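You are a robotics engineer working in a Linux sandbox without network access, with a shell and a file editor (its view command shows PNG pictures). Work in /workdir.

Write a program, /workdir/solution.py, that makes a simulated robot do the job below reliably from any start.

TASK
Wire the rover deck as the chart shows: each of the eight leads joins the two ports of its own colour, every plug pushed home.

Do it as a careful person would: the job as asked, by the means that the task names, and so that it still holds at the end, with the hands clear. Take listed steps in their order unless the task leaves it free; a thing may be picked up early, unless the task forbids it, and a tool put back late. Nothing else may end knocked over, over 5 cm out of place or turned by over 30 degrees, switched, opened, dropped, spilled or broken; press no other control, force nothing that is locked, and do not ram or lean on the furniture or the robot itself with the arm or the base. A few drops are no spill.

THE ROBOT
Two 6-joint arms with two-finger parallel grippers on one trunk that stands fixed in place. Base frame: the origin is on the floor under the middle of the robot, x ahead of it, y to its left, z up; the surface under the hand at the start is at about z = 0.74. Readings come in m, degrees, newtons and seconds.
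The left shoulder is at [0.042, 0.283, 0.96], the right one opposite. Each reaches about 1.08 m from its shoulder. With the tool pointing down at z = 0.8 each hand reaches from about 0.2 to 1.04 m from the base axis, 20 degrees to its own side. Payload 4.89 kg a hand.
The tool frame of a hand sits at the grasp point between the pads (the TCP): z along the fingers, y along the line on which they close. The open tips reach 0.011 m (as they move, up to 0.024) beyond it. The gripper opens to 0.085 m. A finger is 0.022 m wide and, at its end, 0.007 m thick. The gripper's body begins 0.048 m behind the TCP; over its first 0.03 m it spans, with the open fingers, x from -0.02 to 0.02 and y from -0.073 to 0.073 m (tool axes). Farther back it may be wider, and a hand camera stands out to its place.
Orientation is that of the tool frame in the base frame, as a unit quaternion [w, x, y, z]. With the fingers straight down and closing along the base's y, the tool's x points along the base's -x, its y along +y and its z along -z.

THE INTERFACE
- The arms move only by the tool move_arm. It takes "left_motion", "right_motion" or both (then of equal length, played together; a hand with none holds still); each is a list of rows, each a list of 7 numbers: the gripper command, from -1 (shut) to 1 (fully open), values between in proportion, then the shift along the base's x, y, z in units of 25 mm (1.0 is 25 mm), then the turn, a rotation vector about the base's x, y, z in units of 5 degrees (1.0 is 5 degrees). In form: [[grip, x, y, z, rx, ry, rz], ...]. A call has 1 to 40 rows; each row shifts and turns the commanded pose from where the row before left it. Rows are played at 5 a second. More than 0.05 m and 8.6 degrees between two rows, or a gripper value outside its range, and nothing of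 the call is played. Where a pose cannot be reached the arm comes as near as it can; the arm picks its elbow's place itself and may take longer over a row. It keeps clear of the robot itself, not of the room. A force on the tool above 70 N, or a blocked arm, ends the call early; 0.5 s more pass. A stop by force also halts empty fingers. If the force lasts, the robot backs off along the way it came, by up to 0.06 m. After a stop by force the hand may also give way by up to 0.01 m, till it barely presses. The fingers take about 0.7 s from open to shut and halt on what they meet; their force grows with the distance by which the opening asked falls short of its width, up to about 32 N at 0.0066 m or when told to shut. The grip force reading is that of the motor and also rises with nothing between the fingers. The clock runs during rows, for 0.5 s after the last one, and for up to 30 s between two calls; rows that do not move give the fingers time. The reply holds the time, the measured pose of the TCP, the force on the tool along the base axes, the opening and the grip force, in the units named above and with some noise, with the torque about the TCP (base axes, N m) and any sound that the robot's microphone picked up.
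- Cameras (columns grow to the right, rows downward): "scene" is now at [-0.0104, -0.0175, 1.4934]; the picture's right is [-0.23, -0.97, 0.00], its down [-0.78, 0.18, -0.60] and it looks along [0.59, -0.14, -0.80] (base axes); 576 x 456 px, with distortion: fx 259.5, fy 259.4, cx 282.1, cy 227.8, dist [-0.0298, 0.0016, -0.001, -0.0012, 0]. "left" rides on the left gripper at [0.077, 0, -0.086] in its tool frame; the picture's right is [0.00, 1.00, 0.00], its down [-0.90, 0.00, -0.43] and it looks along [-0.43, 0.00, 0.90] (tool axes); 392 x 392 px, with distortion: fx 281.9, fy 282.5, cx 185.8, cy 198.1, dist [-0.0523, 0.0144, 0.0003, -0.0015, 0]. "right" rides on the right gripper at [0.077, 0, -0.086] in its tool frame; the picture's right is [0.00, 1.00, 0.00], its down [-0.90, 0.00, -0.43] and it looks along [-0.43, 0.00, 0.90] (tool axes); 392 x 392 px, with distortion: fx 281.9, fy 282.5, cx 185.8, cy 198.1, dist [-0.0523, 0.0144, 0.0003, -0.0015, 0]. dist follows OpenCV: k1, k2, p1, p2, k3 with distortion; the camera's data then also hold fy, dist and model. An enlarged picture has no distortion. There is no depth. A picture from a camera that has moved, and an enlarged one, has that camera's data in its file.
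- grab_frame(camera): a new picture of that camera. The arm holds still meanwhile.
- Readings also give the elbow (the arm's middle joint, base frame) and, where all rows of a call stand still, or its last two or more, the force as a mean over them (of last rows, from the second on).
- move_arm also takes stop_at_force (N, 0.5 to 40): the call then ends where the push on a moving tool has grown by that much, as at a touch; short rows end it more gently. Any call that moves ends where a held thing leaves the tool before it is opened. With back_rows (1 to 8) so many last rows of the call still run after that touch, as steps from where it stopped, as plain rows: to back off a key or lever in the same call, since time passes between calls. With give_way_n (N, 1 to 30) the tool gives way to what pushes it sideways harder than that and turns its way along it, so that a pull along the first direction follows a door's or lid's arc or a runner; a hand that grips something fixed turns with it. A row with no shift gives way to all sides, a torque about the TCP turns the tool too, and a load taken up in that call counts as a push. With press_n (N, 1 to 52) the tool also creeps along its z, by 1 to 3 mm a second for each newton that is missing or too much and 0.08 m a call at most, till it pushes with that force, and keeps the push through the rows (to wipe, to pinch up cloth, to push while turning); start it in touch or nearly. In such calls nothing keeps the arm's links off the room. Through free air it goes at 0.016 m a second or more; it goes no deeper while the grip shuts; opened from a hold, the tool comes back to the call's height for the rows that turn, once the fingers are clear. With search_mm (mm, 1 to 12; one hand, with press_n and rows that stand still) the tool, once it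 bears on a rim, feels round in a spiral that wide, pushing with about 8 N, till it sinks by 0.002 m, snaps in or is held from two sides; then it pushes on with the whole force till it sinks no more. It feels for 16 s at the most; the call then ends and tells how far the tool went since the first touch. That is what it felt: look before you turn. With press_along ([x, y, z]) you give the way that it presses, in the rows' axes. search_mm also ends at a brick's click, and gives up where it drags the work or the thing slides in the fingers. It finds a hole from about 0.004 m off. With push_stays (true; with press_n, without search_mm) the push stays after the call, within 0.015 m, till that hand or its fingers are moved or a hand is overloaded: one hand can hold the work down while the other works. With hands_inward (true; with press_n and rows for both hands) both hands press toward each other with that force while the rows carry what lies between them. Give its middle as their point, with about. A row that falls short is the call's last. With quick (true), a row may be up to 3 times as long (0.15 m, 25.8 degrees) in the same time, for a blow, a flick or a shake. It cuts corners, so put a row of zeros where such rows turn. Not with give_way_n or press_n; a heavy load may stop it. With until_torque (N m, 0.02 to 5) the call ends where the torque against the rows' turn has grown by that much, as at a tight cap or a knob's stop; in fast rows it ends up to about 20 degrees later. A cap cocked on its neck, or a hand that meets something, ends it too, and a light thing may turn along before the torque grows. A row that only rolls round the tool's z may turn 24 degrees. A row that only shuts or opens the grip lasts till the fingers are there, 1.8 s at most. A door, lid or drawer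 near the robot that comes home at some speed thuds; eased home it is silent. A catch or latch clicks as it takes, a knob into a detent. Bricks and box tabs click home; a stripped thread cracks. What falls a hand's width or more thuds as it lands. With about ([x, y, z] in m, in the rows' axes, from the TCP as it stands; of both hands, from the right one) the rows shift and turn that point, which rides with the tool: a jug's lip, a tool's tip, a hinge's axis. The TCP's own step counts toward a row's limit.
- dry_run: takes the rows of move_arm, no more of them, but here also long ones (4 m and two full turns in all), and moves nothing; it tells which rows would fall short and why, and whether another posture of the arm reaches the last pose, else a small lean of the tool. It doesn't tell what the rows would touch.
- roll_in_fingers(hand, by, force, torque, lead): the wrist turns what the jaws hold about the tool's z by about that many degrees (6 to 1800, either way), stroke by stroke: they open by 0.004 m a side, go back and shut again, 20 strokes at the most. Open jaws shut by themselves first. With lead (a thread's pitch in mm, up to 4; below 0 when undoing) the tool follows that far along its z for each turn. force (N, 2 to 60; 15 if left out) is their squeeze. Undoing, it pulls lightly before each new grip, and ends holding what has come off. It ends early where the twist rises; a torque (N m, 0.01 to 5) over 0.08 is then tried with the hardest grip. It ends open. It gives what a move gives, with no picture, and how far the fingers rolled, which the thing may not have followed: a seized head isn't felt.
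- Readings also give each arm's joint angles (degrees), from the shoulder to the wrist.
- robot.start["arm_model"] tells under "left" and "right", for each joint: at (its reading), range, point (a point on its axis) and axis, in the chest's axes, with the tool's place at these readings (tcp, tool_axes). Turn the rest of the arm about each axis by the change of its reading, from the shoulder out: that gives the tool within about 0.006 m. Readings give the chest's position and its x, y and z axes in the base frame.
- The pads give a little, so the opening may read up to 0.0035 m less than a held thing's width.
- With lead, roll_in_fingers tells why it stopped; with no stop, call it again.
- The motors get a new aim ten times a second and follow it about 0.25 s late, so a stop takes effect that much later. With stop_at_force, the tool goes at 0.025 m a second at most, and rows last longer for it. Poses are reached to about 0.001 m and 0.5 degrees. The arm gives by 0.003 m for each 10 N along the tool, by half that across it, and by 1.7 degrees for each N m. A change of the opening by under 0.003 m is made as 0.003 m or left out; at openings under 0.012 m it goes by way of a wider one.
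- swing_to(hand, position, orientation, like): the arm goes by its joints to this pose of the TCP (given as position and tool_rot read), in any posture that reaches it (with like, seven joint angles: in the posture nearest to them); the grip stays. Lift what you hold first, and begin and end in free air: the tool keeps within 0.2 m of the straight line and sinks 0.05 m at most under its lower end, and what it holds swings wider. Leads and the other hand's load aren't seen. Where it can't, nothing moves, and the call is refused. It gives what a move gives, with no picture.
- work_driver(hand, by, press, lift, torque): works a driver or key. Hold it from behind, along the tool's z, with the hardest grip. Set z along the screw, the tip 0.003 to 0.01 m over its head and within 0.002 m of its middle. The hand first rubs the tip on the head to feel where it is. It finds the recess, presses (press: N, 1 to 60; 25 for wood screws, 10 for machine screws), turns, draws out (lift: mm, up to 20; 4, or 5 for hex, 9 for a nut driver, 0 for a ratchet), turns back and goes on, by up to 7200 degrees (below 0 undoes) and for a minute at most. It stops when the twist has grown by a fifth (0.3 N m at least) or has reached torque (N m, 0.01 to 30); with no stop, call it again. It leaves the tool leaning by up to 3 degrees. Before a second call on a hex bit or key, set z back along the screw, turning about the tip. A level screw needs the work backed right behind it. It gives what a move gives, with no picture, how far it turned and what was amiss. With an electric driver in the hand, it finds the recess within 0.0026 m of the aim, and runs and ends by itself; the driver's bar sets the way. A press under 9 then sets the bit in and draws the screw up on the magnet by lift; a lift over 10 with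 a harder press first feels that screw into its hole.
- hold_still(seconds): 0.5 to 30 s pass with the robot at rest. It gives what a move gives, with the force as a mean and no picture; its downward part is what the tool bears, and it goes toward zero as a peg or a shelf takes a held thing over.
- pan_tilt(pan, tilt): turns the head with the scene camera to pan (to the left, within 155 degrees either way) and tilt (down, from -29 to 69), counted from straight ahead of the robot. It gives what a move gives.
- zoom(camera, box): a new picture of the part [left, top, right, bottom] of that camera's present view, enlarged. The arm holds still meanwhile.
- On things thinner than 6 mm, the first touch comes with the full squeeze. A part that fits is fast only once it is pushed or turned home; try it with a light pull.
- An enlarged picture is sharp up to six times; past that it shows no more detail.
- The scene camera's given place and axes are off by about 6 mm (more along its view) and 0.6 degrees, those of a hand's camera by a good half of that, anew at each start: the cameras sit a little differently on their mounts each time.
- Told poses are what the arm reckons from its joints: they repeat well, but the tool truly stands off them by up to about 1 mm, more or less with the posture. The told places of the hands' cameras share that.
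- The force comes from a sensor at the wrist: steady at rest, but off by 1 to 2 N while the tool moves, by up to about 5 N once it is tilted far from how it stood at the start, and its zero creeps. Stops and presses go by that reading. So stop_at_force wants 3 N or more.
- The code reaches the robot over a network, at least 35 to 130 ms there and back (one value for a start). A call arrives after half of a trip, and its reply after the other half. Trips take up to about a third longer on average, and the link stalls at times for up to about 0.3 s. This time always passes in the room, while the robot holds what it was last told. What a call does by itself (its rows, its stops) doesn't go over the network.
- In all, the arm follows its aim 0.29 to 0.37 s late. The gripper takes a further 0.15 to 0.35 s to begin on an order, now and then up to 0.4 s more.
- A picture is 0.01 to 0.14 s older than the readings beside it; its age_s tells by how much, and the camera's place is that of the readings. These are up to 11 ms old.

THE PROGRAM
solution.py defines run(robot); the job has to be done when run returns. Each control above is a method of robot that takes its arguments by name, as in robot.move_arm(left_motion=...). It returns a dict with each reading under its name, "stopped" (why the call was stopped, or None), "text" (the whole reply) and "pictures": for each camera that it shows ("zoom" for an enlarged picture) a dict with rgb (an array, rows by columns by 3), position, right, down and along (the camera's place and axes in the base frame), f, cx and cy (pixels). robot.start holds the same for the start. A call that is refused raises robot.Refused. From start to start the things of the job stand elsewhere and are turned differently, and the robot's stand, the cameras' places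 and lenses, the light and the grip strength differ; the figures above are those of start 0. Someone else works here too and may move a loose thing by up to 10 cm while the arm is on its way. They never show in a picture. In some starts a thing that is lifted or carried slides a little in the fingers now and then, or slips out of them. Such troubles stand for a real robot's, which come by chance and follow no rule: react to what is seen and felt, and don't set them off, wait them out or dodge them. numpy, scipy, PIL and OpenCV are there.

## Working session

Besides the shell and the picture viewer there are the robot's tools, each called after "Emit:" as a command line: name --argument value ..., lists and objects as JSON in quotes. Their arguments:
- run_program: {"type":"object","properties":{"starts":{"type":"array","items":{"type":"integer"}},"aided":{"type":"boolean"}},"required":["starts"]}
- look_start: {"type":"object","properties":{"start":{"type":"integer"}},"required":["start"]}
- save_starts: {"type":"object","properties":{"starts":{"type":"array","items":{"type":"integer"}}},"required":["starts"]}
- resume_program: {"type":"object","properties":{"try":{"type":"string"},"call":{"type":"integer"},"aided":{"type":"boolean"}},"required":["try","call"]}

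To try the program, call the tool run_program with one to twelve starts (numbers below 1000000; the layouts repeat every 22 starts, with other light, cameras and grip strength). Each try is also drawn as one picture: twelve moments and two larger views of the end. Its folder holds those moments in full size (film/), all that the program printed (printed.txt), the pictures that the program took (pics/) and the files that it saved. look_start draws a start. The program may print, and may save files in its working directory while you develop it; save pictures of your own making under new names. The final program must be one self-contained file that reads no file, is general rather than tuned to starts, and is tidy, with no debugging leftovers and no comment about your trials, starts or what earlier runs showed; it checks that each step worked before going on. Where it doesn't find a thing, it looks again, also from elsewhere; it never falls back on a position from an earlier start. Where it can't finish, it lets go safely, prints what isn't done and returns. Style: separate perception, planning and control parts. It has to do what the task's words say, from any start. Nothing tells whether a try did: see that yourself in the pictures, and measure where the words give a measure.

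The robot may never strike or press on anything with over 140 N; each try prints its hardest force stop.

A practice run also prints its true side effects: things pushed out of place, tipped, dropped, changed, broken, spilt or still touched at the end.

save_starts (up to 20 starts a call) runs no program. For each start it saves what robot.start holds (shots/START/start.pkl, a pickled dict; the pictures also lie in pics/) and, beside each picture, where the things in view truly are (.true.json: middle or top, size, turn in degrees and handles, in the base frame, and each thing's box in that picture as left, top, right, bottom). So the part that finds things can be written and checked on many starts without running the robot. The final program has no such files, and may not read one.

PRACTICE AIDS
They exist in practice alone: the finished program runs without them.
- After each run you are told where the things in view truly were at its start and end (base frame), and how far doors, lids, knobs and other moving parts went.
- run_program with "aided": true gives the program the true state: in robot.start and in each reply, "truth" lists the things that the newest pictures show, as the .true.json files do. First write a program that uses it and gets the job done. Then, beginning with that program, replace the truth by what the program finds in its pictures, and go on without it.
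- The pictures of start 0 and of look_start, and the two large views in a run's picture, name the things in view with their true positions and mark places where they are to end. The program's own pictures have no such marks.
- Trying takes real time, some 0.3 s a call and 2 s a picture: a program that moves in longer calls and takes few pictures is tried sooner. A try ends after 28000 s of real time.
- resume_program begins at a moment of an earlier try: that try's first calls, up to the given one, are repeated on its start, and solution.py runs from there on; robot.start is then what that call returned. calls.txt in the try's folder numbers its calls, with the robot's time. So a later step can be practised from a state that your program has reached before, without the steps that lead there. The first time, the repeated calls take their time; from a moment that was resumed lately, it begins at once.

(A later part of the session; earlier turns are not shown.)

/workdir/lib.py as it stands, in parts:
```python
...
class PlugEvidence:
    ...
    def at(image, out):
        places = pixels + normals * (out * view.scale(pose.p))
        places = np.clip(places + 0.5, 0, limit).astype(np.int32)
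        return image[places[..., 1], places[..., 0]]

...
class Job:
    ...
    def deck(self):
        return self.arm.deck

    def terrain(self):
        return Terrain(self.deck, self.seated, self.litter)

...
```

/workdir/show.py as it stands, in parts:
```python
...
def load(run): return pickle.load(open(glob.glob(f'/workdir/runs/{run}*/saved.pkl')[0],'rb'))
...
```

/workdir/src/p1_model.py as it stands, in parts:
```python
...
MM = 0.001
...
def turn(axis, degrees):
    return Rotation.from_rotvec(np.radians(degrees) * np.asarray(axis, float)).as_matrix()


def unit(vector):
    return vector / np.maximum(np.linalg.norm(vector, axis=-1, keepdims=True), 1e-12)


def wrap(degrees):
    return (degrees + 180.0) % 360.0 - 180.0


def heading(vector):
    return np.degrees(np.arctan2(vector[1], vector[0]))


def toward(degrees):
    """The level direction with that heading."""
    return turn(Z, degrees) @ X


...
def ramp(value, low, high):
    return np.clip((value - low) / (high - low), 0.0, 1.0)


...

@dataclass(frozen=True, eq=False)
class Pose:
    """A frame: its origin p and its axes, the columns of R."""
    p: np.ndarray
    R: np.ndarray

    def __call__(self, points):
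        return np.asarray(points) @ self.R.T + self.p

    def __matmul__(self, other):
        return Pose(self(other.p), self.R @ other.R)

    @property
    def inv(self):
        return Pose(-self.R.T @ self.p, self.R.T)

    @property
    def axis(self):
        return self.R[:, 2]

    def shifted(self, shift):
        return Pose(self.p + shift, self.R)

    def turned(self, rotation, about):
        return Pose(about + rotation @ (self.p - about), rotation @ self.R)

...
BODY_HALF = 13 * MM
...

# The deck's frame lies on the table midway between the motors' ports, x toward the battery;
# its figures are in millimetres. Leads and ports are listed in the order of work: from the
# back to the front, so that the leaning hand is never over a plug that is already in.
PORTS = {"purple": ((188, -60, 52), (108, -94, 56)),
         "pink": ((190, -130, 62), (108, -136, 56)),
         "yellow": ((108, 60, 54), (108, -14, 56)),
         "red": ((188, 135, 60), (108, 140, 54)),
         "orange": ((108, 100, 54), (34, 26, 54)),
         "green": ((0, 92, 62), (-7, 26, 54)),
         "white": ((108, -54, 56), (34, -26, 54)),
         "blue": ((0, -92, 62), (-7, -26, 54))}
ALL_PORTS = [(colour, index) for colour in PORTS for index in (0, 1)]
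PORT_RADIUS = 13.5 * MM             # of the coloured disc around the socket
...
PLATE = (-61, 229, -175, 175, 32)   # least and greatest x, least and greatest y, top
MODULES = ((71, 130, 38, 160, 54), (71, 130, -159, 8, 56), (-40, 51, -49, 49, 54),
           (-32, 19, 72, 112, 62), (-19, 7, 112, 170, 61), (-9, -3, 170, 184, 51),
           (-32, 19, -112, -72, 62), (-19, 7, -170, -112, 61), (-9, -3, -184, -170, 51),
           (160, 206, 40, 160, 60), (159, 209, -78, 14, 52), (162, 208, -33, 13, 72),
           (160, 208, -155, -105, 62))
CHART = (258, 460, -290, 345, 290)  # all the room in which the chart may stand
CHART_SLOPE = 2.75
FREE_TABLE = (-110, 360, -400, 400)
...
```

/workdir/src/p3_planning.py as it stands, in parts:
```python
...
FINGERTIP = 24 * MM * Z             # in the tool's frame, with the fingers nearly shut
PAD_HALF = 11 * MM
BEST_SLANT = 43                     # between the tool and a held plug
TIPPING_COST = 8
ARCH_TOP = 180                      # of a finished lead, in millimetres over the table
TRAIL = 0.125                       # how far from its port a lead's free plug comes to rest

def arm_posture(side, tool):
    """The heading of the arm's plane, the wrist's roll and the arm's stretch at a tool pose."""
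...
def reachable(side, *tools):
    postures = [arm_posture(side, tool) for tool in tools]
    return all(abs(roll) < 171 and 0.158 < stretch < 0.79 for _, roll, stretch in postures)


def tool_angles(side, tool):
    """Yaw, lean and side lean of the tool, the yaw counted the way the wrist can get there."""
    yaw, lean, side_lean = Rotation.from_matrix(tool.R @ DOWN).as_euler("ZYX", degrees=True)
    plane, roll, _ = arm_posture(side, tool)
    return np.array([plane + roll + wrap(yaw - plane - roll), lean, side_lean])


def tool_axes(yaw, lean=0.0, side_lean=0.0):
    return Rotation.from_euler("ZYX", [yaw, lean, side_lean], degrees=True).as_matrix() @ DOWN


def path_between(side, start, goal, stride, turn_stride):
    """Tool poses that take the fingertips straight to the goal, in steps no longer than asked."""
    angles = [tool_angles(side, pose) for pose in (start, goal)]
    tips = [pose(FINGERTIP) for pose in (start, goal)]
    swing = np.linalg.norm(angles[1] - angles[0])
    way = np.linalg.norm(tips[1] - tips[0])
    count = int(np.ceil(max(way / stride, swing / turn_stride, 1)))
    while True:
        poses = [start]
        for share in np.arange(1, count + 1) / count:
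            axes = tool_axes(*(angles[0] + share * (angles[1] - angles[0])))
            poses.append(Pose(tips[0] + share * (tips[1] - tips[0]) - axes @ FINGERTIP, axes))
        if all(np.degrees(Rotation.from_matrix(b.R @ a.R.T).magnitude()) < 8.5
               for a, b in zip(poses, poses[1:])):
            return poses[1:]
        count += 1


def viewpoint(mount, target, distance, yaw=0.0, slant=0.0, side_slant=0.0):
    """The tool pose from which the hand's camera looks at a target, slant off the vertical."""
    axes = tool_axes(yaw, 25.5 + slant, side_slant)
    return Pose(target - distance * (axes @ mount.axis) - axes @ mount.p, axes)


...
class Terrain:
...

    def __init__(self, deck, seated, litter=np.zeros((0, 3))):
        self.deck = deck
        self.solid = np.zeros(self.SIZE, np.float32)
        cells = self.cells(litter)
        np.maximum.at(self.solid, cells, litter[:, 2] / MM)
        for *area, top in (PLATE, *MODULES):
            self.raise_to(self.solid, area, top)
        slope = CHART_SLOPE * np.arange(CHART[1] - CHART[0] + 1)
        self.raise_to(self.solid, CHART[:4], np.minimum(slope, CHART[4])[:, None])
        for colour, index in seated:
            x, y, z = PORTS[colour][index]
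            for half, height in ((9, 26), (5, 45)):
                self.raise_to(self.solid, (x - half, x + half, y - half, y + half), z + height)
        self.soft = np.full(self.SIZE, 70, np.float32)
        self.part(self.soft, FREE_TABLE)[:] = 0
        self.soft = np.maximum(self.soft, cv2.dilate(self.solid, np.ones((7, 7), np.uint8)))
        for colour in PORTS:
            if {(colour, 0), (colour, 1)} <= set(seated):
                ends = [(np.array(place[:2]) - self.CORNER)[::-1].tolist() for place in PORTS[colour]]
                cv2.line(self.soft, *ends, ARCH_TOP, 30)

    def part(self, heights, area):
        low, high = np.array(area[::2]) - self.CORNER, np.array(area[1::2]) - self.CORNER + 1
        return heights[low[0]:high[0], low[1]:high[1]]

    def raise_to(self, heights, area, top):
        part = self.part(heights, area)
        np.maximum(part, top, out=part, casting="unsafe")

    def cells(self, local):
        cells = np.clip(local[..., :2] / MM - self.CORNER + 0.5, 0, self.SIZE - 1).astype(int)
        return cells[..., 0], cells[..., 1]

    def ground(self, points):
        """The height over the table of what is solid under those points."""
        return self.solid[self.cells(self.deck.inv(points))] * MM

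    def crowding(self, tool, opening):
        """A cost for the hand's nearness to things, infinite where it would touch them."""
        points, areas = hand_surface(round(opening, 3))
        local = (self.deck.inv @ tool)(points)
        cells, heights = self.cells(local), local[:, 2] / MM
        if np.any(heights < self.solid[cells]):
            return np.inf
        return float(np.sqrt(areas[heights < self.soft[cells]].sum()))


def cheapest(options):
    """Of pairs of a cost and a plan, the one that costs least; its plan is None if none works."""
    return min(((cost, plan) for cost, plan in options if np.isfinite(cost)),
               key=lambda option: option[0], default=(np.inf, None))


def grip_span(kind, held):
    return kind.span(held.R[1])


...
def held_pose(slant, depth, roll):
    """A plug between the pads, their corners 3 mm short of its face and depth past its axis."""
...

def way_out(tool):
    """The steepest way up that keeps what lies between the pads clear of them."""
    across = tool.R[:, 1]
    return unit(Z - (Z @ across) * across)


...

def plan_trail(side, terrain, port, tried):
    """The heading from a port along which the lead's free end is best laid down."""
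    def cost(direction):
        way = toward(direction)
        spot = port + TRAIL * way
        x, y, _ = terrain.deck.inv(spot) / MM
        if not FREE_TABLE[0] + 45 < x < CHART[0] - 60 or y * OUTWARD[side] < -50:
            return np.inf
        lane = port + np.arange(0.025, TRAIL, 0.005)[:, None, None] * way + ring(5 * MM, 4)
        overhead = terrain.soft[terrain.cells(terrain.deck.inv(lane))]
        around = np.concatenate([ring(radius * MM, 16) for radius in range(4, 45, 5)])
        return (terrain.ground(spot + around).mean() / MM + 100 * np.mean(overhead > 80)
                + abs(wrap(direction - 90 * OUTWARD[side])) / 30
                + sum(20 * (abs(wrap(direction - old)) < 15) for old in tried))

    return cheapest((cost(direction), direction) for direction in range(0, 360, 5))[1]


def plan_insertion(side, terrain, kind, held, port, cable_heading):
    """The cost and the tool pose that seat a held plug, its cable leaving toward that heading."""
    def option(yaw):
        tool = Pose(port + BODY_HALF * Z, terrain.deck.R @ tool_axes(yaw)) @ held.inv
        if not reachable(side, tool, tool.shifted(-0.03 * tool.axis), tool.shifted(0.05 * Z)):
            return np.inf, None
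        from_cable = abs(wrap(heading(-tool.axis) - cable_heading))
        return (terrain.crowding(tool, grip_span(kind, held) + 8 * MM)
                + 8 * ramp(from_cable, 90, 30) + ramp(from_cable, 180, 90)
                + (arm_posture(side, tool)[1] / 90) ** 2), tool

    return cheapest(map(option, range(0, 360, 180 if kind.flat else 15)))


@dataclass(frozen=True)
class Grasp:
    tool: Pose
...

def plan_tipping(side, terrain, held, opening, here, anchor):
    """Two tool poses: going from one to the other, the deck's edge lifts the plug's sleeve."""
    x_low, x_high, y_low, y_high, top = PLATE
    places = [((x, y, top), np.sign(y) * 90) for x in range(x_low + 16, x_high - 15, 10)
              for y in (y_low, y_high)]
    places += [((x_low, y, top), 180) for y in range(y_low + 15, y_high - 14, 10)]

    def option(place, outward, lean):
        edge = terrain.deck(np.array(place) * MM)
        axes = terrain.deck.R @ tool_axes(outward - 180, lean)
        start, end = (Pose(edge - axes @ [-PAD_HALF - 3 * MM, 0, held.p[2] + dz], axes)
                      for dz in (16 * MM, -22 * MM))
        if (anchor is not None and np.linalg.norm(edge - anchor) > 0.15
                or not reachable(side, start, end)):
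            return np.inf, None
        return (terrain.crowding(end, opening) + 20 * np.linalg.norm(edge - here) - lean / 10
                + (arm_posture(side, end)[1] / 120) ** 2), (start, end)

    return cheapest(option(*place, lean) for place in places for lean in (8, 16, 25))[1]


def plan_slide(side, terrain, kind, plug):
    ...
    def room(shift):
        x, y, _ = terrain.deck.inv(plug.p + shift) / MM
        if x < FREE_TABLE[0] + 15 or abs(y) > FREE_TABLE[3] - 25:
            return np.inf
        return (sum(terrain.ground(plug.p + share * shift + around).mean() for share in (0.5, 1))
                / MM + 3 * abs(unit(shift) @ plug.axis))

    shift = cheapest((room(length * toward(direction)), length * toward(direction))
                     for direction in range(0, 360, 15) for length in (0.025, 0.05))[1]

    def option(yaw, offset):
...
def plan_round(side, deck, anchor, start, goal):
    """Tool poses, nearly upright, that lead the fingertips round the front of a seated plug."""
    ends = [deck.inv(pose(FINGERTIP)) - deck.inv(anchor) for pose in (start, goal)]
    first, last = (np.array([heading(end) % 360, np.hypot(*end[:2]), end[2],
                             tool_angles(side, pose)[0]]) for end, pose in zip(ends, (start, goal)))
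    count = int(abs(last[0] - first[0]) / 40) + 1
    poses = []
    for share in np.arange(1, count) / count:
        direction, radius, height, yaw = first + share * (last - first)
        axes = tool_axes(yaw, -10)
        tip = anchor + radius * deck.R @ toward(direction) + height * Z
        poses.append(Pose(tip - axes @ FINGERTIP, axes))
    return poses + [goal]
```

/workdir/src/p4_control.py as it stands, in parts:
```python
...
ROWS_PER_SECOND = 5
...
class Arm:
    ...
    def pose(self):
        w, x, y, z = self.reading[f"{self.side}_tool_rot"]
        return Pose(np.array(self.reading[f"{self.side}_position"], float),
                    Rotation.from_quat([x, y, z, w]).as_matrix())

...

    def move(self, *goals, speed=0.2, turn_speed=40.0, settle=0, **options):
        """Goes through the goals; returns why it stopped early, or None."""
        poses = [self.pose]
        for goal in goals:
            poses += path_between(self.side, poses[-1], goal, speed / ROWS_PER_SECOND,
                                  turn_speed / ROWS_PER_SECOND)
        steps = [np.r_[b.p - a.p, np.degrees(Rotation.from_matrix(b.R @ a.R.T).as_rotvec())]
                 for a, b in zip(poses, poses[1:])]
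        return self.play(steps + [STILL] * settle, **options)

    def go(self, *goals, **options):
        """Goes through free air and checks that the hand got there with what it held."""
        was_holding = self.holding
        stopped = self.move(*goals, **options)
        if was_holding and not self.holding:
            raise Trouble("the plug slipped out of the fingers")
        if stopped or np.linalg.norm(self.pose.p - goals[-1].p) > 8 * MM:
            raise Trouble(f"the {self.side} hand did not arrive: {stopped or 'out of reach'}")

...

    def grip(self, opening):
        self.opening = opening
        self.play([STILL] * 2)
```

View /workdir/tmp/m.png

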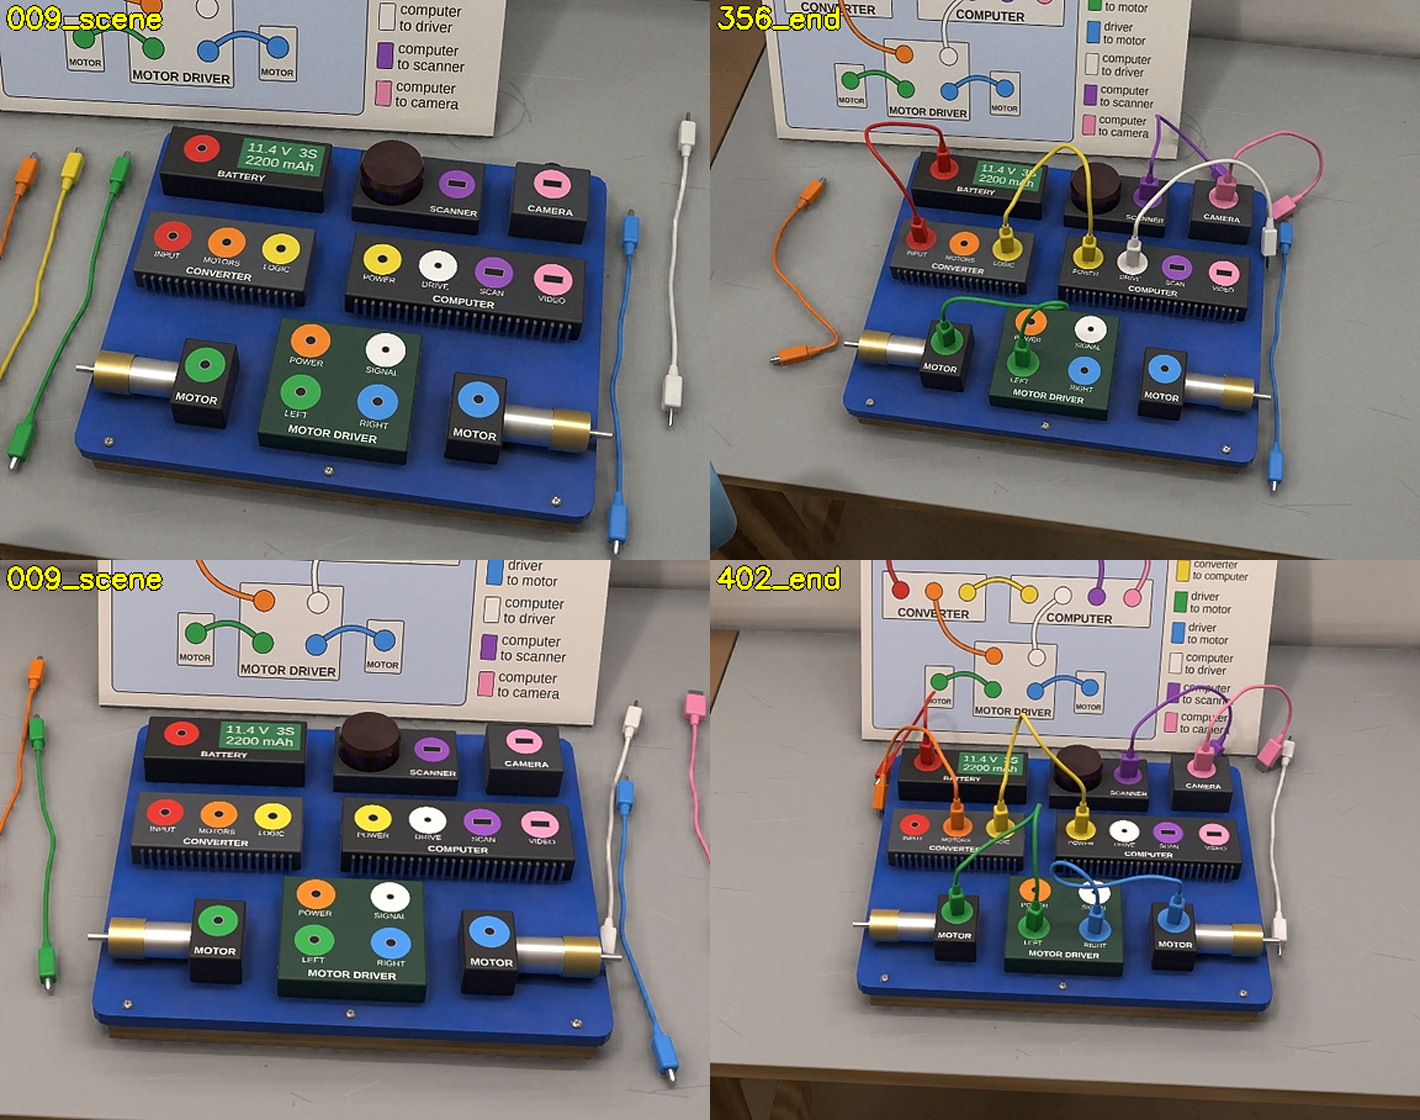

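```bash
cd /workdir && cp -r src src_011 && python3 - <<'EOF'
import re
def sub(path, old, new, count=1):
    s=open(path).read(); assert old in s, (path, old[:60]); open(path,'w').write(s.replace(old,new,count))
def between(path, a, b, new):
    s=open(path).read(); i=s.index(a); j=s.index(b,i) if b else len(s); open(path,'w').write(s[:i]+new+s[j:])
p='src/p1_model.py'
between(p,"# The deck's frame lies","ALL_PORTS",'''# The deck's frame lies on the table midway between the motors' ports, x toward the battery;
# its figures are in millimetres. Leads and ports are listed in the order of work, which leaves
# room for the leaning hand and keeps the loose ends away from the chart.
PORTS = {"yellow": ((108, 60, 54), (108, -14, 56)),
         "purple": ((108, -94, 56), (188, -60, 52)),
         "pink": ((108, -136, 56), (190, -130, 62)),
         "white": ((34, -26, 54), (108, -54, 56)),
         "blue": ((0, -92, 62), (-7, -26, 54)),
         "orange": ((108, 100, 54), (34, 26, 54)),
         "red": ((108, 140, 54), (188, 135, 60)),
         "green": ((0, 92, 62), (-7, 26, 54))}
''')
p='src/p3_planning.py'
sub(p,"TRAIL = 0.125  ","TRAIL = 0.145  ")
sub(p,'''def tool_angles(side, tool):''','''def unfolded(side, tool):
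    """The tool pose, moved ahead as far as it is too near the shoulder."""
    while arm_posture(side, tool)[2] < LEAST_STRETCH:
        tool = tool.shifted(2 * MM * X)
    return tool


def tool_angles(side, tool):''')
sub(p,"0.158 < stretch","LEAST_STRETCH < stretch")
sub(p,"PAD_HALF = 11 * MM\n","PAD_HALF = 11 * MM\nLEAST_STRETCH = 0.158               # from the shoulder to the forearm's end\n")
between(p,"def path_between","def viewpoint",'''def plan_path(side, poses, stride, turn_stride, easing):
    """Tool poses that take the fingertips straight from pose to pose, in steps as asked.

    Each step is spread over easing steps, which keeps a hanging lead from swinging.
    """
    corners = [np.r_[pose(FINGERTIP), tool_angles(side, pose)] for pose in poses]
    states = [corners[0]] * easing
    for start, goal in zip(corners, corners[1:]):
        yaw, lean, side_lean = np.abs(goal - start)[3:]
        count = max(np.linalg.norm((goal - start)[:3]) / stride,
                    np.hypot(yaw + side_lean, lean) / turn_stride, 1)
        states += list(np.linspace(start, goal, int(np.ceil(count)) + 1)[1:])
    states += [corners[-1]] * (easing - 1)
    path = []
    for first in range(1, len(states) - easing + 1):
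        state = np.mean(states[first:first + easing], 0)
        path.append(unfolded(side, tool_at(state[:3], tool_axes(*state[3:]))))
    return path


''')
sub(p,'''def plan_path(''','''def tool_at(place, axes, point=FINGERTIP):
    """The tool pose with those axes that has a point of its own frame at that place."""
    return Pose(place - axes @ point, axes)


def plan_path(''')
between(p,"    def __init__(self, deck, seated, litter","    def part(self",'''    def __init__(self, deck, seated, litter, margin):
        self.deck = deck
        self.floor = np.zeros(self.SIZE, np.float32)
        for *area, top in (PLATE, *MODULES):
            self.raise_to(self.floor, area, top)
        slope = CHART_SLOPE * np.arange(CHART[1] - CHART[0] + 1)
        self.raise_to(self.floor, CHART[:4], np.minimum(slope, CHART[4])[:, None])
        self.solid = cv2.dilate(self.floor, np.ones((2 * margin + 1,) * 2, np.uint8))
        np.maximum.at(self.solid, self.cells(litter), litter[:, 2] / MM)
        for colour, index in seated:
            x, y, z = PORTS[colour][index]
            for half, height in ((9, 26), (5, 39)):
                self.raise_to(self.solid, (x - half, x + half, y - half, y + half), z + height)
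        self.soft = np.full(self.SIZE, 70, np.float32)
        self.part(self.soft, FREE_TABLE)[:] = 0
        self.soft = np.maximum(self.soft, cv2.dilate(self.solid, np.ones((5, 5), np.uint8)))
        for colour in PORTS:
            if {(colour, 0), (colour, 1)} <= set(seated):
                ends = [(np.array(place[:2]) - self.CORNER)[::-1].tolist() for place in PORTS[colour]]
                cv2.line(self.soft, *ends, ARCH_TOP, 30)

''')
sub(p,'''    def crowding(self''','''    def has_room_for(self, plug):
        """Whether a plug can be there at all, rather than in the deck or in the chart."""
        local = self.deck.inv(plug.p)
        return local[2] / MM > self.floor[self.cells(local)] + 1.5

    def crowding(self''')
between(p,"def way_out(tool)","def plan_trail",'')
sub(p,'''def plan_insertion(side, terrain, kind, held, port, cable_heading):
    """The cost and the tool pose that seat a held plug, its cable leaving toward that heading."""
    def option(yaw):
        tool = Pose(port + BODY_HALF * Z, terrain.deck.R @ tool_axes(yaw)) @ held.inv
        if not reachable(side, tool, tool.shifted(-0.03 * tool.axis), tool.shifted(0.05 * Z)):
            return np.inf, None
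        from_cable = abs(wrap(heading(-tool.axis) - cable_heading))
        return (terrain.crowding(tool, grip_span(kind, held) + 8 * MM)
                + 8 * ramp(from_cable, 90, 30) + ramp(from_cable, 180, 90)
''','''@dataclass(frozen=True, eq=False)
class Target:
    """A port, the heading along which the cable is to leave it, and if its far end is loose."""
    port: np.ndarray
    cable_heading: float
    trailing: bool


def plan_insertion(side, terrain, kind, held, target):
    """The cost and the tool pose that seat a held plug, the hand leaning away from the cable."""
    def option(yaw):
        tool = Pose(target.port + BODY_HALF * Z, terrain.deck.R @ tool_axes(yaw)) @ held.inv
        if not reachable(side, tool, tool.shifted(-0.04 * tool.axis), tool.shifted(0.05 * Z)):
            return np.inf, None
        from_cable = abs(wrap(heading(-tool.axis) - target.cable_heading))
        return (terrain.crowding(tool, grip_span(kind, held) + 8 * MM)
                + 8 * ramp(from_cable, 90, 30)
                + (4 if target.trailing else 1) * ramp(from_cable, 180, 90)
''')
between(p,"@dataclass(frozen=True)\nclass Grasp","def plan_tipping",'''def plan_approach(terrain, held, opening, seat, trail):
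    """Tool poses that set a hanging lead's free end down beside the deck and draw it inward.

    The cable keeps some of its bend away from the hand, so the plug is tilted against that.
    """
    way, lean, port = toward(trail), toward(heading(-seat.axis)), seat(held.p)
    tilt = 30 * way + 18 * (lean - (lean @ way) * way)
    tool = seat.turned(turn(np.cross(Z, unit(tilt)), np.linalg.norm(tilt)), port)
    runs = np.arange(0.05, 0.15, 0.01)
    run = max(runs[terrain.ground(port + runs[:, None] * way) > 0.02], default=runs[0])
    heights = np.arange(0.03, 0.15, 0.01)
    low = next((height for height in heights if all(
        np.isfinite(terrain.crowding(tool.shifted(out * way + (height - 0.012) * Z), opening))
        for out in np.arange(0, run / 2, 0.01))), heights[-1])
    return [tool.shifted(out * way + height * Z) for out, height in (
        (run + 0.02, 0.17), (run, max(low, 0.1)), (run / 2, low + 0.01), (0.008, low))]


@dataclass(frozen=True)
class Grasp:
    tool: Pose
    held: Pose
    opening: float

    @property
    def up(self):
        """The steepest way up that keeps what lies between the pads clear of them."""
        across = self.tool.R[:, 1]
        return unit(Z - (Z @ across) * across)

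    def backed_off(self, distance):
        """The tool on its way in: from above, or along its axis where the cable is above."""
        forward = (self.tool @ self.held).axis
        return self.tool.shifted(distance * max(self.up, -self.tool.axis, key=forward.dot))


def plan_grasp(side, terrain, kind, plug, target):
    """The cost and the grasp by which a plug is best taken to be put into a port."""
    @lru_cache(maxsize=None)
    def seating_cost(slant, face):
        held = held_pose(slant, 6 * MM, face)
        return min(plan_insertion(side, terrain, kind, held, target)[0], 50)

    def later_cost(slant, face):
        return (min(seating_cost(slant, face), seating_cost(BEST_SLANT, face) + TIPPING_COST)
                - min(seating_cost(BEST_SLANT, 0), 15))

    def option(face, skew, slant, depth, gap):
        held = held_pose(slant, depth * MM, face + skew)
        grasp = Grasp(plug @ held.inv, held, grip_span(kind, held) + 2 * gap * MM)
        steepness = -grasp.tool.axis[2]
        cost = terrain.crowding(grasp.tool, grasp.opening) if steepness > 0.5 else np.inf
        if np.isinf(cost):
            return cost, None
        way_in = [grasp.backed_off(distance) for distance in (0.012, 0.03, 0.06)]
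        if (not reachable(side, grasp.tool, way_in[-1])
                or np.isinf(sum(terrain.crowding(pose, grasp.opening) for pose in way_in))):
            return np.inf, None
        cost += (later_cost(slant + 3, face % 180 * kind.flat) + min(abs(slant - BEST_SLANT) / 8, 3)
                 + max(slant - 90, 0) / 5 + abs(skew) / 4 + abs(depth - 7) / 4
                 + 2 * max(3 - depth, 0) + 12 / gap ** 2 + 2 * (1 - steepness))
        return cost, grasp

    skews = (0, -8, 8) if kind.flat else (0, -15, 15, -30, 30)
    depths = (8, kind.thickness / 2 / MM - 1.2, 1.5)
    return cheapest(option(*choice) for choice in product(
        (0, 90, 180, 270), skews, (35, 40, 45, 50, 55, 62, 75, 90, 105), depths, (6, 4, 2.5)))


''')
sub(p,'''                / MM + 3 * abs(unit(shift) @ plug.axis))

    shift = cheapest((room(length * toward(direction)), length * toward(direction))
                     for direction in range(0, 360, 15) for length in (0.025, 0.05))[1]
''','''                / MM + 0.3 * (shift @ plug.axis < 0))

    shifts = [length * toward(heading(plug.axis) + off)
              for off in (-140, -40, 40, 140, 180) for length in (0.035, 0.055)]
    shift = cheapest((room(shift), shift) for shift in shifts)[1]
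''')
sub(p,'''    count = int(abs(last[0] - first[0]) / 40) + 1
''','''    if abs(last[0] - first[0]) > 225:
        last[0] = first[0] + wrap(last[0] - first[0])
    count = int(abs(last[0] - first[0]) / 40) + 1
''')
sub(p,'''        axes = tool_axes(yaw, -10)
        tip = anchor + radius * deck.R @ toward(direction) + height * Z
        poses.append(Pose(tip - axes @ FINGERTIP, axes))
''','''        poses.append(tool_at(anchor + radius * deck.R @ toward(direction) + height * Z,
                             tool_axes(yaw, -10)))
''')
p='src/p4_control.py'
between(p,"    def move(self","        steps = [np.r_[b.p",'''    def move(self, *goals, speed=0.2, turn_speed=40.0, easing=1, settle=0, **options):
        """Goes through the goals; returns why it stopped early, or None."""
        poses = [self.pose] + plan_path(self.side, [self.pose, *goals], speed / ROWS_PER_SECOND,
                                        turn_speed / ROWS_PER_SECOND, easing)
''')
sub(p,"self.pose.p - goals[-1].p) > 8 * MM","self.pose.p - unfolded(self.side, goals[-1]).p) > 0.01")
sub(p,'''    def grip(self, opening):''','''    def heard(self, sound):
        """Whether the microphone has picked that sound up since the last time of asking."""
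        found = sound in self.sounds
        self.sounds = self.sounds.replace(sound, "")
        return found

    def grip(self, opening):''')
EOF
grep -n "heard\|snap" runs/011_start30/log.txt | head -5 | cut -c1-260; grep -n "slide" -A8 runs/011_start2/log.txt | head -24 | cut -c1-200; sed -n 1,30p src/e2.py; python3 -c "
import json,glob
print(json.load(open(glob.glob('shots/0/pics/*scene*.true.json')[0]))if 0 else open(glob.glob('shots/0/pics/*scene*.true.json')[0]).read()[:700])"
```

```text
48:[47]    mv r 76.0 5 [534.3  14.3 817. ] [  1. -54.  -0.] F [0.6 1.1 3.4] w 16.9 pps [[-0.0027, -0.0003, -0.0107], 'snap'] row 5 (right hand): it sank and bears again, or is held from two sides
93:[77]    mv r 126.5 5 [534.8 -54.9 824.5] [ -0. -64.  -1.] F [ 0.9 -0.2  3.4] w 16.9 pps [[-0.0032, 0.0008, -0.0105], 'snap'] row 5 (right hand): it sank and bears again, or is held from two sides
161:[122]    mv l 197.3 5 [459.2 129.  822. ] [ 15. -44.  -0.] F [-3.4  2.8  4.6] w 11.9 pps [[-0.0022, -0.0008, -0.0089], 'snap'] row 5 (left hand): it sank and bears again, or is held from two sides
198:[147]    mv l 243.7 5 [457.2  58.1 822.8] [  3. -46.   2.] F [-3.5  2.2  5.1] w 11.9 pps [[-0.0024, -0.0025, -0.0083], 'snap'] row 5 (left hand): it sank and bears again, or is held from two sides
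229:[169]    mv l 285.2 5 [565.8 188.2 828.4] [106. -45.  -0.] F [0.7 3.3 4.3] w 11.9 pps [[0.0008, -0.0028, -0.0085], 'snap'] row 5 (left hand): it sank and bears again, or is held from two sides
427:[281] slide [-12.94 -48.3    0.  ]
428-[282]    mv r 439.7 2 [ 576.  -199.8 1011.4] [-0. 20. 16.] F [-0.4  0.8 -0.6] w 0.0   
429-[283]    mv r 443.4 15 [ 609.1 -216.1  787.8] [76.  1.  0.] F [ 0.2 -0.1  0.2] w 0.0   
430-[284]    mv r 445.6 7 [ 609.  -215.3  775.9] [76.  0.  0.] F [ 0.8 -0.3  1. ] w 0.0 s  row 7 (right hand): FORCE
431-[285]    mv r 448.5 11 [ 596.6 -263.5  769. ] [76. -0. -0.] F [ 0.1  0.4 -0.1] w 0.0 p  
432-[287]    mv r 449.7 2 [ 596.6 -263.4  819.2] [76. -0. -0.] F [ 0.4  0.4 -0.7] w 0.0   
433-[288]    mv r 453.4 15 [ 689.  -343.   988.3] [-0. 22.  9.] F [ 0.1  1.  -0.2] w 85.3   
434-[290]    mv r 454.9 4 [ 689.3 -267.6  988.7] [-0. 23. -9.] F [0.2 0.3 0.2] w 85.3   
435-[291]    spot [ 565.56 -139.56  795.  ] 100 0.946
--
462:[299] slide [-12.94 -48.3    0.  ]
463-[300]    mv r 466.5 2 [ 575.9 -197.9 1009. ] [ 0. 21. 16.] F [-0.1  0.8  0.1] w 0.0   
464-[301]    mv r 469.0 9 [ 609.4 -218.4  787.8] [-8.  0. -0.] F [-0.1  0.3  0.2] w 0.0   
465-[302]    mv r 471.2 7 [ 608.3 -218.4  776. ] [-8.  0. -0.] F [ 0.3 -0.2  0.6] w 0.0 s  row 7 (right hand): FORCE
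466-[303]    mv r 474.1 11 [ 595.2 -266.8  766.8] [-8.  0.  0.] F [0. 0. 0.] w 0.0 p  
467-[305]    mv r 475.3 2 [ 595.4 -266.8  816.3] [-8.  0.  0.] F [ 0.9  0.  -0.7] w 0.0   
468-[306]    mv r 477.7 9 [ 689.  -342.6  988.2] [-0. 23.  9.] F [-0.5  1.  -0.2] w 85.3   
469-[308]    mv r 479.3 4 [ 689.9 -267.1  988.5] [ 0. 22. -9.] F [ 0.6  0.5 -0.3] w 85.3   
470-[309]    spot [ 566.27 -141.87  798.  ] 100 0.967
def run(robot):
    try: exp(Counted(robot))
    finally: dump()
def exp(robot):
    scene = Camera(robot, 'scene'); v = scene.view()
    scene.gains = grey_gains(v, grid(np.arange(.35,.8,.02), np.arange(-.5,.4,.02), [TABLE_Z])); v = scene.corrected(v.picture)
    deck, q = search_deck(v); trace(deck.p / MM, heading(deck.R[:, 0]), q)
    L, R = Arm(robot, 'left'), Arm(robot, 'right')
    L.move(Pose(np.array([0.4, 0.5, 1.05]), DOWN))
    for arm in (R, L):
        o = OUTWARD[arm.side]; views = []
        for yaw, slant in ((0, -30), (-75 * o, -15), (60 * o, -5)):
            arm.move(viewpoint(arm.mount, deck(DECK_MIDDLE + [0, 0.03 * o, 0]), 0.31, yaw, slant), settle=2)
            views.append(arm.camera.view())
        arm.camera.gains = grey_gains(views[0], table_around(deck))
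        arm.deck, arm.camera.mount_error = fit_deck([arm.camera.corrected(v.picture) for v in views], deck, np.zeros(6), 4 * MM)
        arm.move(Pose(np.array([0.4, 0.5 * o, 1.05]), DOWN))
    def find(colour, near):
        ev = []
        known = [deck(port_place(colour, i)) + ring(15 * MM, 16) for i in (0, 1)]
        for s in (-12, 12):
            arm.move(viewpoint(arm.mount, near, 0.33, 0, -5, s), settle=1)
            if s < 0:
                v = arm.camera.view(); keep('ov', v); P = v.on_level(PlugEvidence(v, colour, near, known).blobs(near), 0.746); trace([deck.inv(p).round(3) / MM for p in P])
                P = P[abs(deck.inv(P)[:, 1]) > 0.185]
                near = P[np.argmin(np.linalg.norm(P - near, axis=1))]
            ev.append(PlugEvidence(arm.look_at(near, 0.05), colour, near, known))
        pose, q = locate_plug(KINDS[colour], near, ev); trace(colour, plug_str(pose, deck), q)
        keep('find', ev[0].view, plug=pose, colour=colour)
        return pose
{"time_s": 0.0, "things": [{"name": "red lead", "centre": [0.671, 0.208, 0.743], "corners": [[0.57, 0.231, 0.746], [0.772, 0.189, 0.746], [0.772, 0.189, 0.746], [0.57, 0.231, 0.746]], "top_z": 0.746, "box": [178, 198, 190, 238]}, {"name": "red plug", "centre": [0.55, 0.235, 0.746], "size": [0.012, 0.012, 0.046], "yaw": -102.0, "tilt": 90, "foot_top_z": [0.74, 0.752], "box": [175, 238, 180, 250]}, {"name": "red plug", "centre": [0.792, 0.185, 0.746], "size": [0.012, 0.012, 0.046], "yaw": -102.0, "tilt": 90, "foot_top_z": [0.74, 0.752], "box": [189, 189, 193, 198]}, {"name": "orange lead", "centre": [0.53, 0.16, 0.743], "corners": [[0.427, 0.163, 0.746], [0.427, 0.163, 0.746], [0.633, 0.162, 0
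```

```bash
cd /workdir && grep -h -B3 "pps" runs/011_start30/log.txt runs/011_start2/log.txt | grep "mv" | awk 'NR%3!=1' | cut -c1-125 | head -40; cat runs/011_start30/printed.txt | head; grep -h "snap" runs/00[4-8]*/log.txt runs/00[1-8]*/printed.txt 2>/dev/null | cut -c1-200 | head
```

```text
[46]    mv r 68.7 1 [537.1  15.  829.4] [  0. -45.   0.] F [0.9 0.  1.2] w 17.3   
[47]    mv r 76.0 5 [534.3  14.3 817. ] [  1. -54.  -0.] F [0.6 1.1 3.4] w 16.9 pps [[-0.0027, -0.0003, -0.0107], 'snap'] row
[76]    mv r 120.7 1 [538.1 -55.5 836.9] [ -0. -55.   0.] F [ 0.4 -0.3  1.4] w 16.9   
[77]    mv r 126.5 5 [534.8 -54.9 824.5] [ -0. -64.  -1.] F [ 0.9 -0.2  3.4] w 16.9 pps [[-0.0032, 0.0008, -0.0105], 'snap'] 
[121]    mv l 193.0 1 [462.  130.9 834. ] [ 15. -40.  -0.] F [-2.   2.6  2.4] w 11.9   
[122]    mv l 197.3 5 [459.2 129.  822. ] [ 15. -44.  -0.] F [-3.4  2.8  4.6] w 11.9 pps [[-0.0022, -0.0008, -0.0089], 'snap'
[146]    mv l 233.6 1 [459.9  60.8 833.2] [ -0. -43.   0.] F [-2.7 -0.6  3.2] w 11.9   
[147]    mv l 243.7 5 [457.2  58.1 822.8] [  3. -46.   2.] F [-3.5  2.2  5.1] w 11.9 pps [[-0.0024, -0.0025, -0.0083], 'snap'
[168]    mv l 280.5 1 [565.  191.3 841.4] [105. -40.   0.] F [0.8 2.8 1. ] w 11.9   
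[169]    mv l 285.2 5 [565.8 188.2 828.4] [106. -45.  -0.] F [0.7 3.3 4.3] w 11.9 pps [[0.0008, -0.0028, -0.0085], 'snap'] ro
[193]    mv l 324.6 1 [459.8 214.8 830.4] [ -0. -52.   0.] F [-3.5  2.6  3.5] w 11.9   
[194]    mv l 329.2 5 [458.1 215.  817.2] [ -1. -56.   0.] F [-4.   2.2  5.8] w 11.9 pps [[-0.0018, 0.0004, -0.0081], 'snap']
[250]    mv l 434.0 1 [356.7 152.3 833.1] [ 45. -75.  -0.] F [-3.1  5.3  5.5] w 11.9   
[251]    mv l 438.5 5 [354.2 149.2 820.2] [ 46. -81.  -1.] F [-3.1  6.4  8.4] w 11.9 pps [[-0.0018, -0.0018, -0.0093], 'snap'
[275]    mv l 473.9 1 [348.8 100.3 832.3] [  0. -43.  -0.] F [-2.7  1.8  3.2] w 11.9   
[276]    mv l 477.9 5 [351.  101.5 823.8] [ -2. -40.  -1.] F [-3.1  1.2  4.1] w 11.9 pps [[0.002, 0.0009, -0.0065], 'snap'] r
[34]    mv r 50.9 1 [737.2 -85.1 830.3] [ -0. -46.   0.] F [ 0.7 -1.4 -0.4] w 16.8   
[35]    mv r 57.7 5 [734.2 -85.3 816.2] [  1. -53.  -0.] F [-2.5 -3.2  2. ] w 16.8 pps [[-0.0028, -0.0003, -0.0118], 'snap'] 
[72]    mv r 108.7 1 [ 740.2 -155.4  839.7] [  0. -45.  -0.] F [ 0.1 -2.2 -0.5] w 16.8   
[73]    mv r 114.4 5 [ 736.5 -154.8  827.5] [ -0. -55.  -1.] F [-0.3 -1.6  0.4] w 16.8 pps [[-0.0034, 0.0005, -0.0106], 'snap
[117]    mv l 181.0 1 [660.   30.5 835.4] [ 15. -45.  -0.] F [ 1.1  1.  -0.6] w 12.0   
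[118]    mv l 186.2 5 [657.6  29.5 821.8] [ 15. -50.  -0.] F [1.  0.9 1.3] w 12.0 pps [[-0.0021, -0.0007, -0.0088], 'snap'] r
[142]    mv l 223.5 1 [659.8 -38.9 833.1] [ -0. -51.   0.] F [1.7 0.8 0. ] w 12.0   
[143]    mv l 227.4 5 [658.3 -39.  823.1] [ -0. -54.   0.] F [-1.1  1.3  0.6] w 12.0 pps [[-0.0016, -0.0003, -0.0079], 'snap'
[164]    mv l 263.2 1 [739.2 115.4 837.3] [-15. -55.  -0.] F [ 1.8  0.1 -0.9] w 12.0   
[165]    mv l 267.6 5 [736.1 116.3 824.5] [-15. -61.   0.] F [ 1.  -0.2 -0.1] w 12.0 pps [[-0.0029, 0.0007, -0.0106], 'snap']
[202]    mv l 316.5 1 [658.8  75.2 832. ] [ -0. -50.  -0.] F [1.4 0.9 0. ] w 12.0   
[203]    mv l 320.2 5 [656.7  75.  821.7] [ -0. -54.   0.] F [1.1 0.6 0.7] w 12.0 pps [[-0.002, -0.0003, -0.0087], 'snap'] ro
[240]    mv l 370.8 1 [552.5  63.4 841.6] [ 15. -45.  -0.] F [ 1.   1.  -0.4] w 12.0   
[241]    mv l 374.9 5 [549.6  61.6 829.7] [ 15. -50.  -1.] F [1.7 1.3 0.4] w 12.0 pps [[-0.002, -0.0007, -0.0094], 'snap'] ro
[265]    mv l 411.5 1 [556.2 -12.  831.9] [ 60. -46.  -0.] F [0.5 2.3 0. ] w 12.0   
[266]    mv l 416.0 5 [555.3 -14.2 819.8] [ 60. -49.  -0.] F [0.1 2.4 1.3] w 12.0 pps [[-0.0009, -0.0018, -0.0079], 'snap'] r
[366]    mv r 579.3 1 [ 553.2 -112.7  842.4] [-15. -45.  -0.] F [ 0.6 -2.1 -0.9] w 12.0   
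[367]    mv r 583.4 5 [ 549.8 -111.6  829.5] [-16. -49.   1.] F [ 0.6 -1.1  1.5] w 12.0 pps [[-0.0021, 0.0003, -0.0086], 'sna
[391]    mv r 619.0 1 [542.7 -45.6 831.3] [-15. -43.  -0.] F [ 0.8 -2.8  0.6] w 12.0   
[392]    mv r 623.1 5 [541.1 -44.9 821.4] [-15. -47.  -0.] F [ 0.7 -2.4  2.3] w 12.0 pps [[-0.0013, 0.0004, -0.0088], 'snap']
open: [('purple', 1), ('pink', 1), ('orange', 0), ('orange', 1), ('white', 1), ('blue', 0), ('blue', 1)]
search 31.8 [0.5588, -0.0259, 0.8204] F [-0.4, -1.4, 3.3] w 0.012 32.3 q [39.4, 39.8, 0.0, 110.9, 184.7, 116.1, 31.8] {'stopped': 'stopped in row 5 (left hand): it sank and bears again, or is held fro
heard: snap
[46]    mv r 80.5 5 [ 557.2 -218.8  824.2] [ -1. -44.   0.] F [-0.9 -0.6  1.6] w 16.8 ['press_n', 'press_along', 'search_mm'] {'the right tool went since the first touch': [-0.0016, 0.0002, -0.0078], 
[62]    mv r 104.8 5 [ 557.5 -221.3  824.2] [ -1. -44.   4.] F [-0.3  0.8  1.3] w 16.8 ['press_n', 'press_along', 'search_mm'] {'the right tool went since the first touch': [-0.0018, -0.0025, -0.0077]
```

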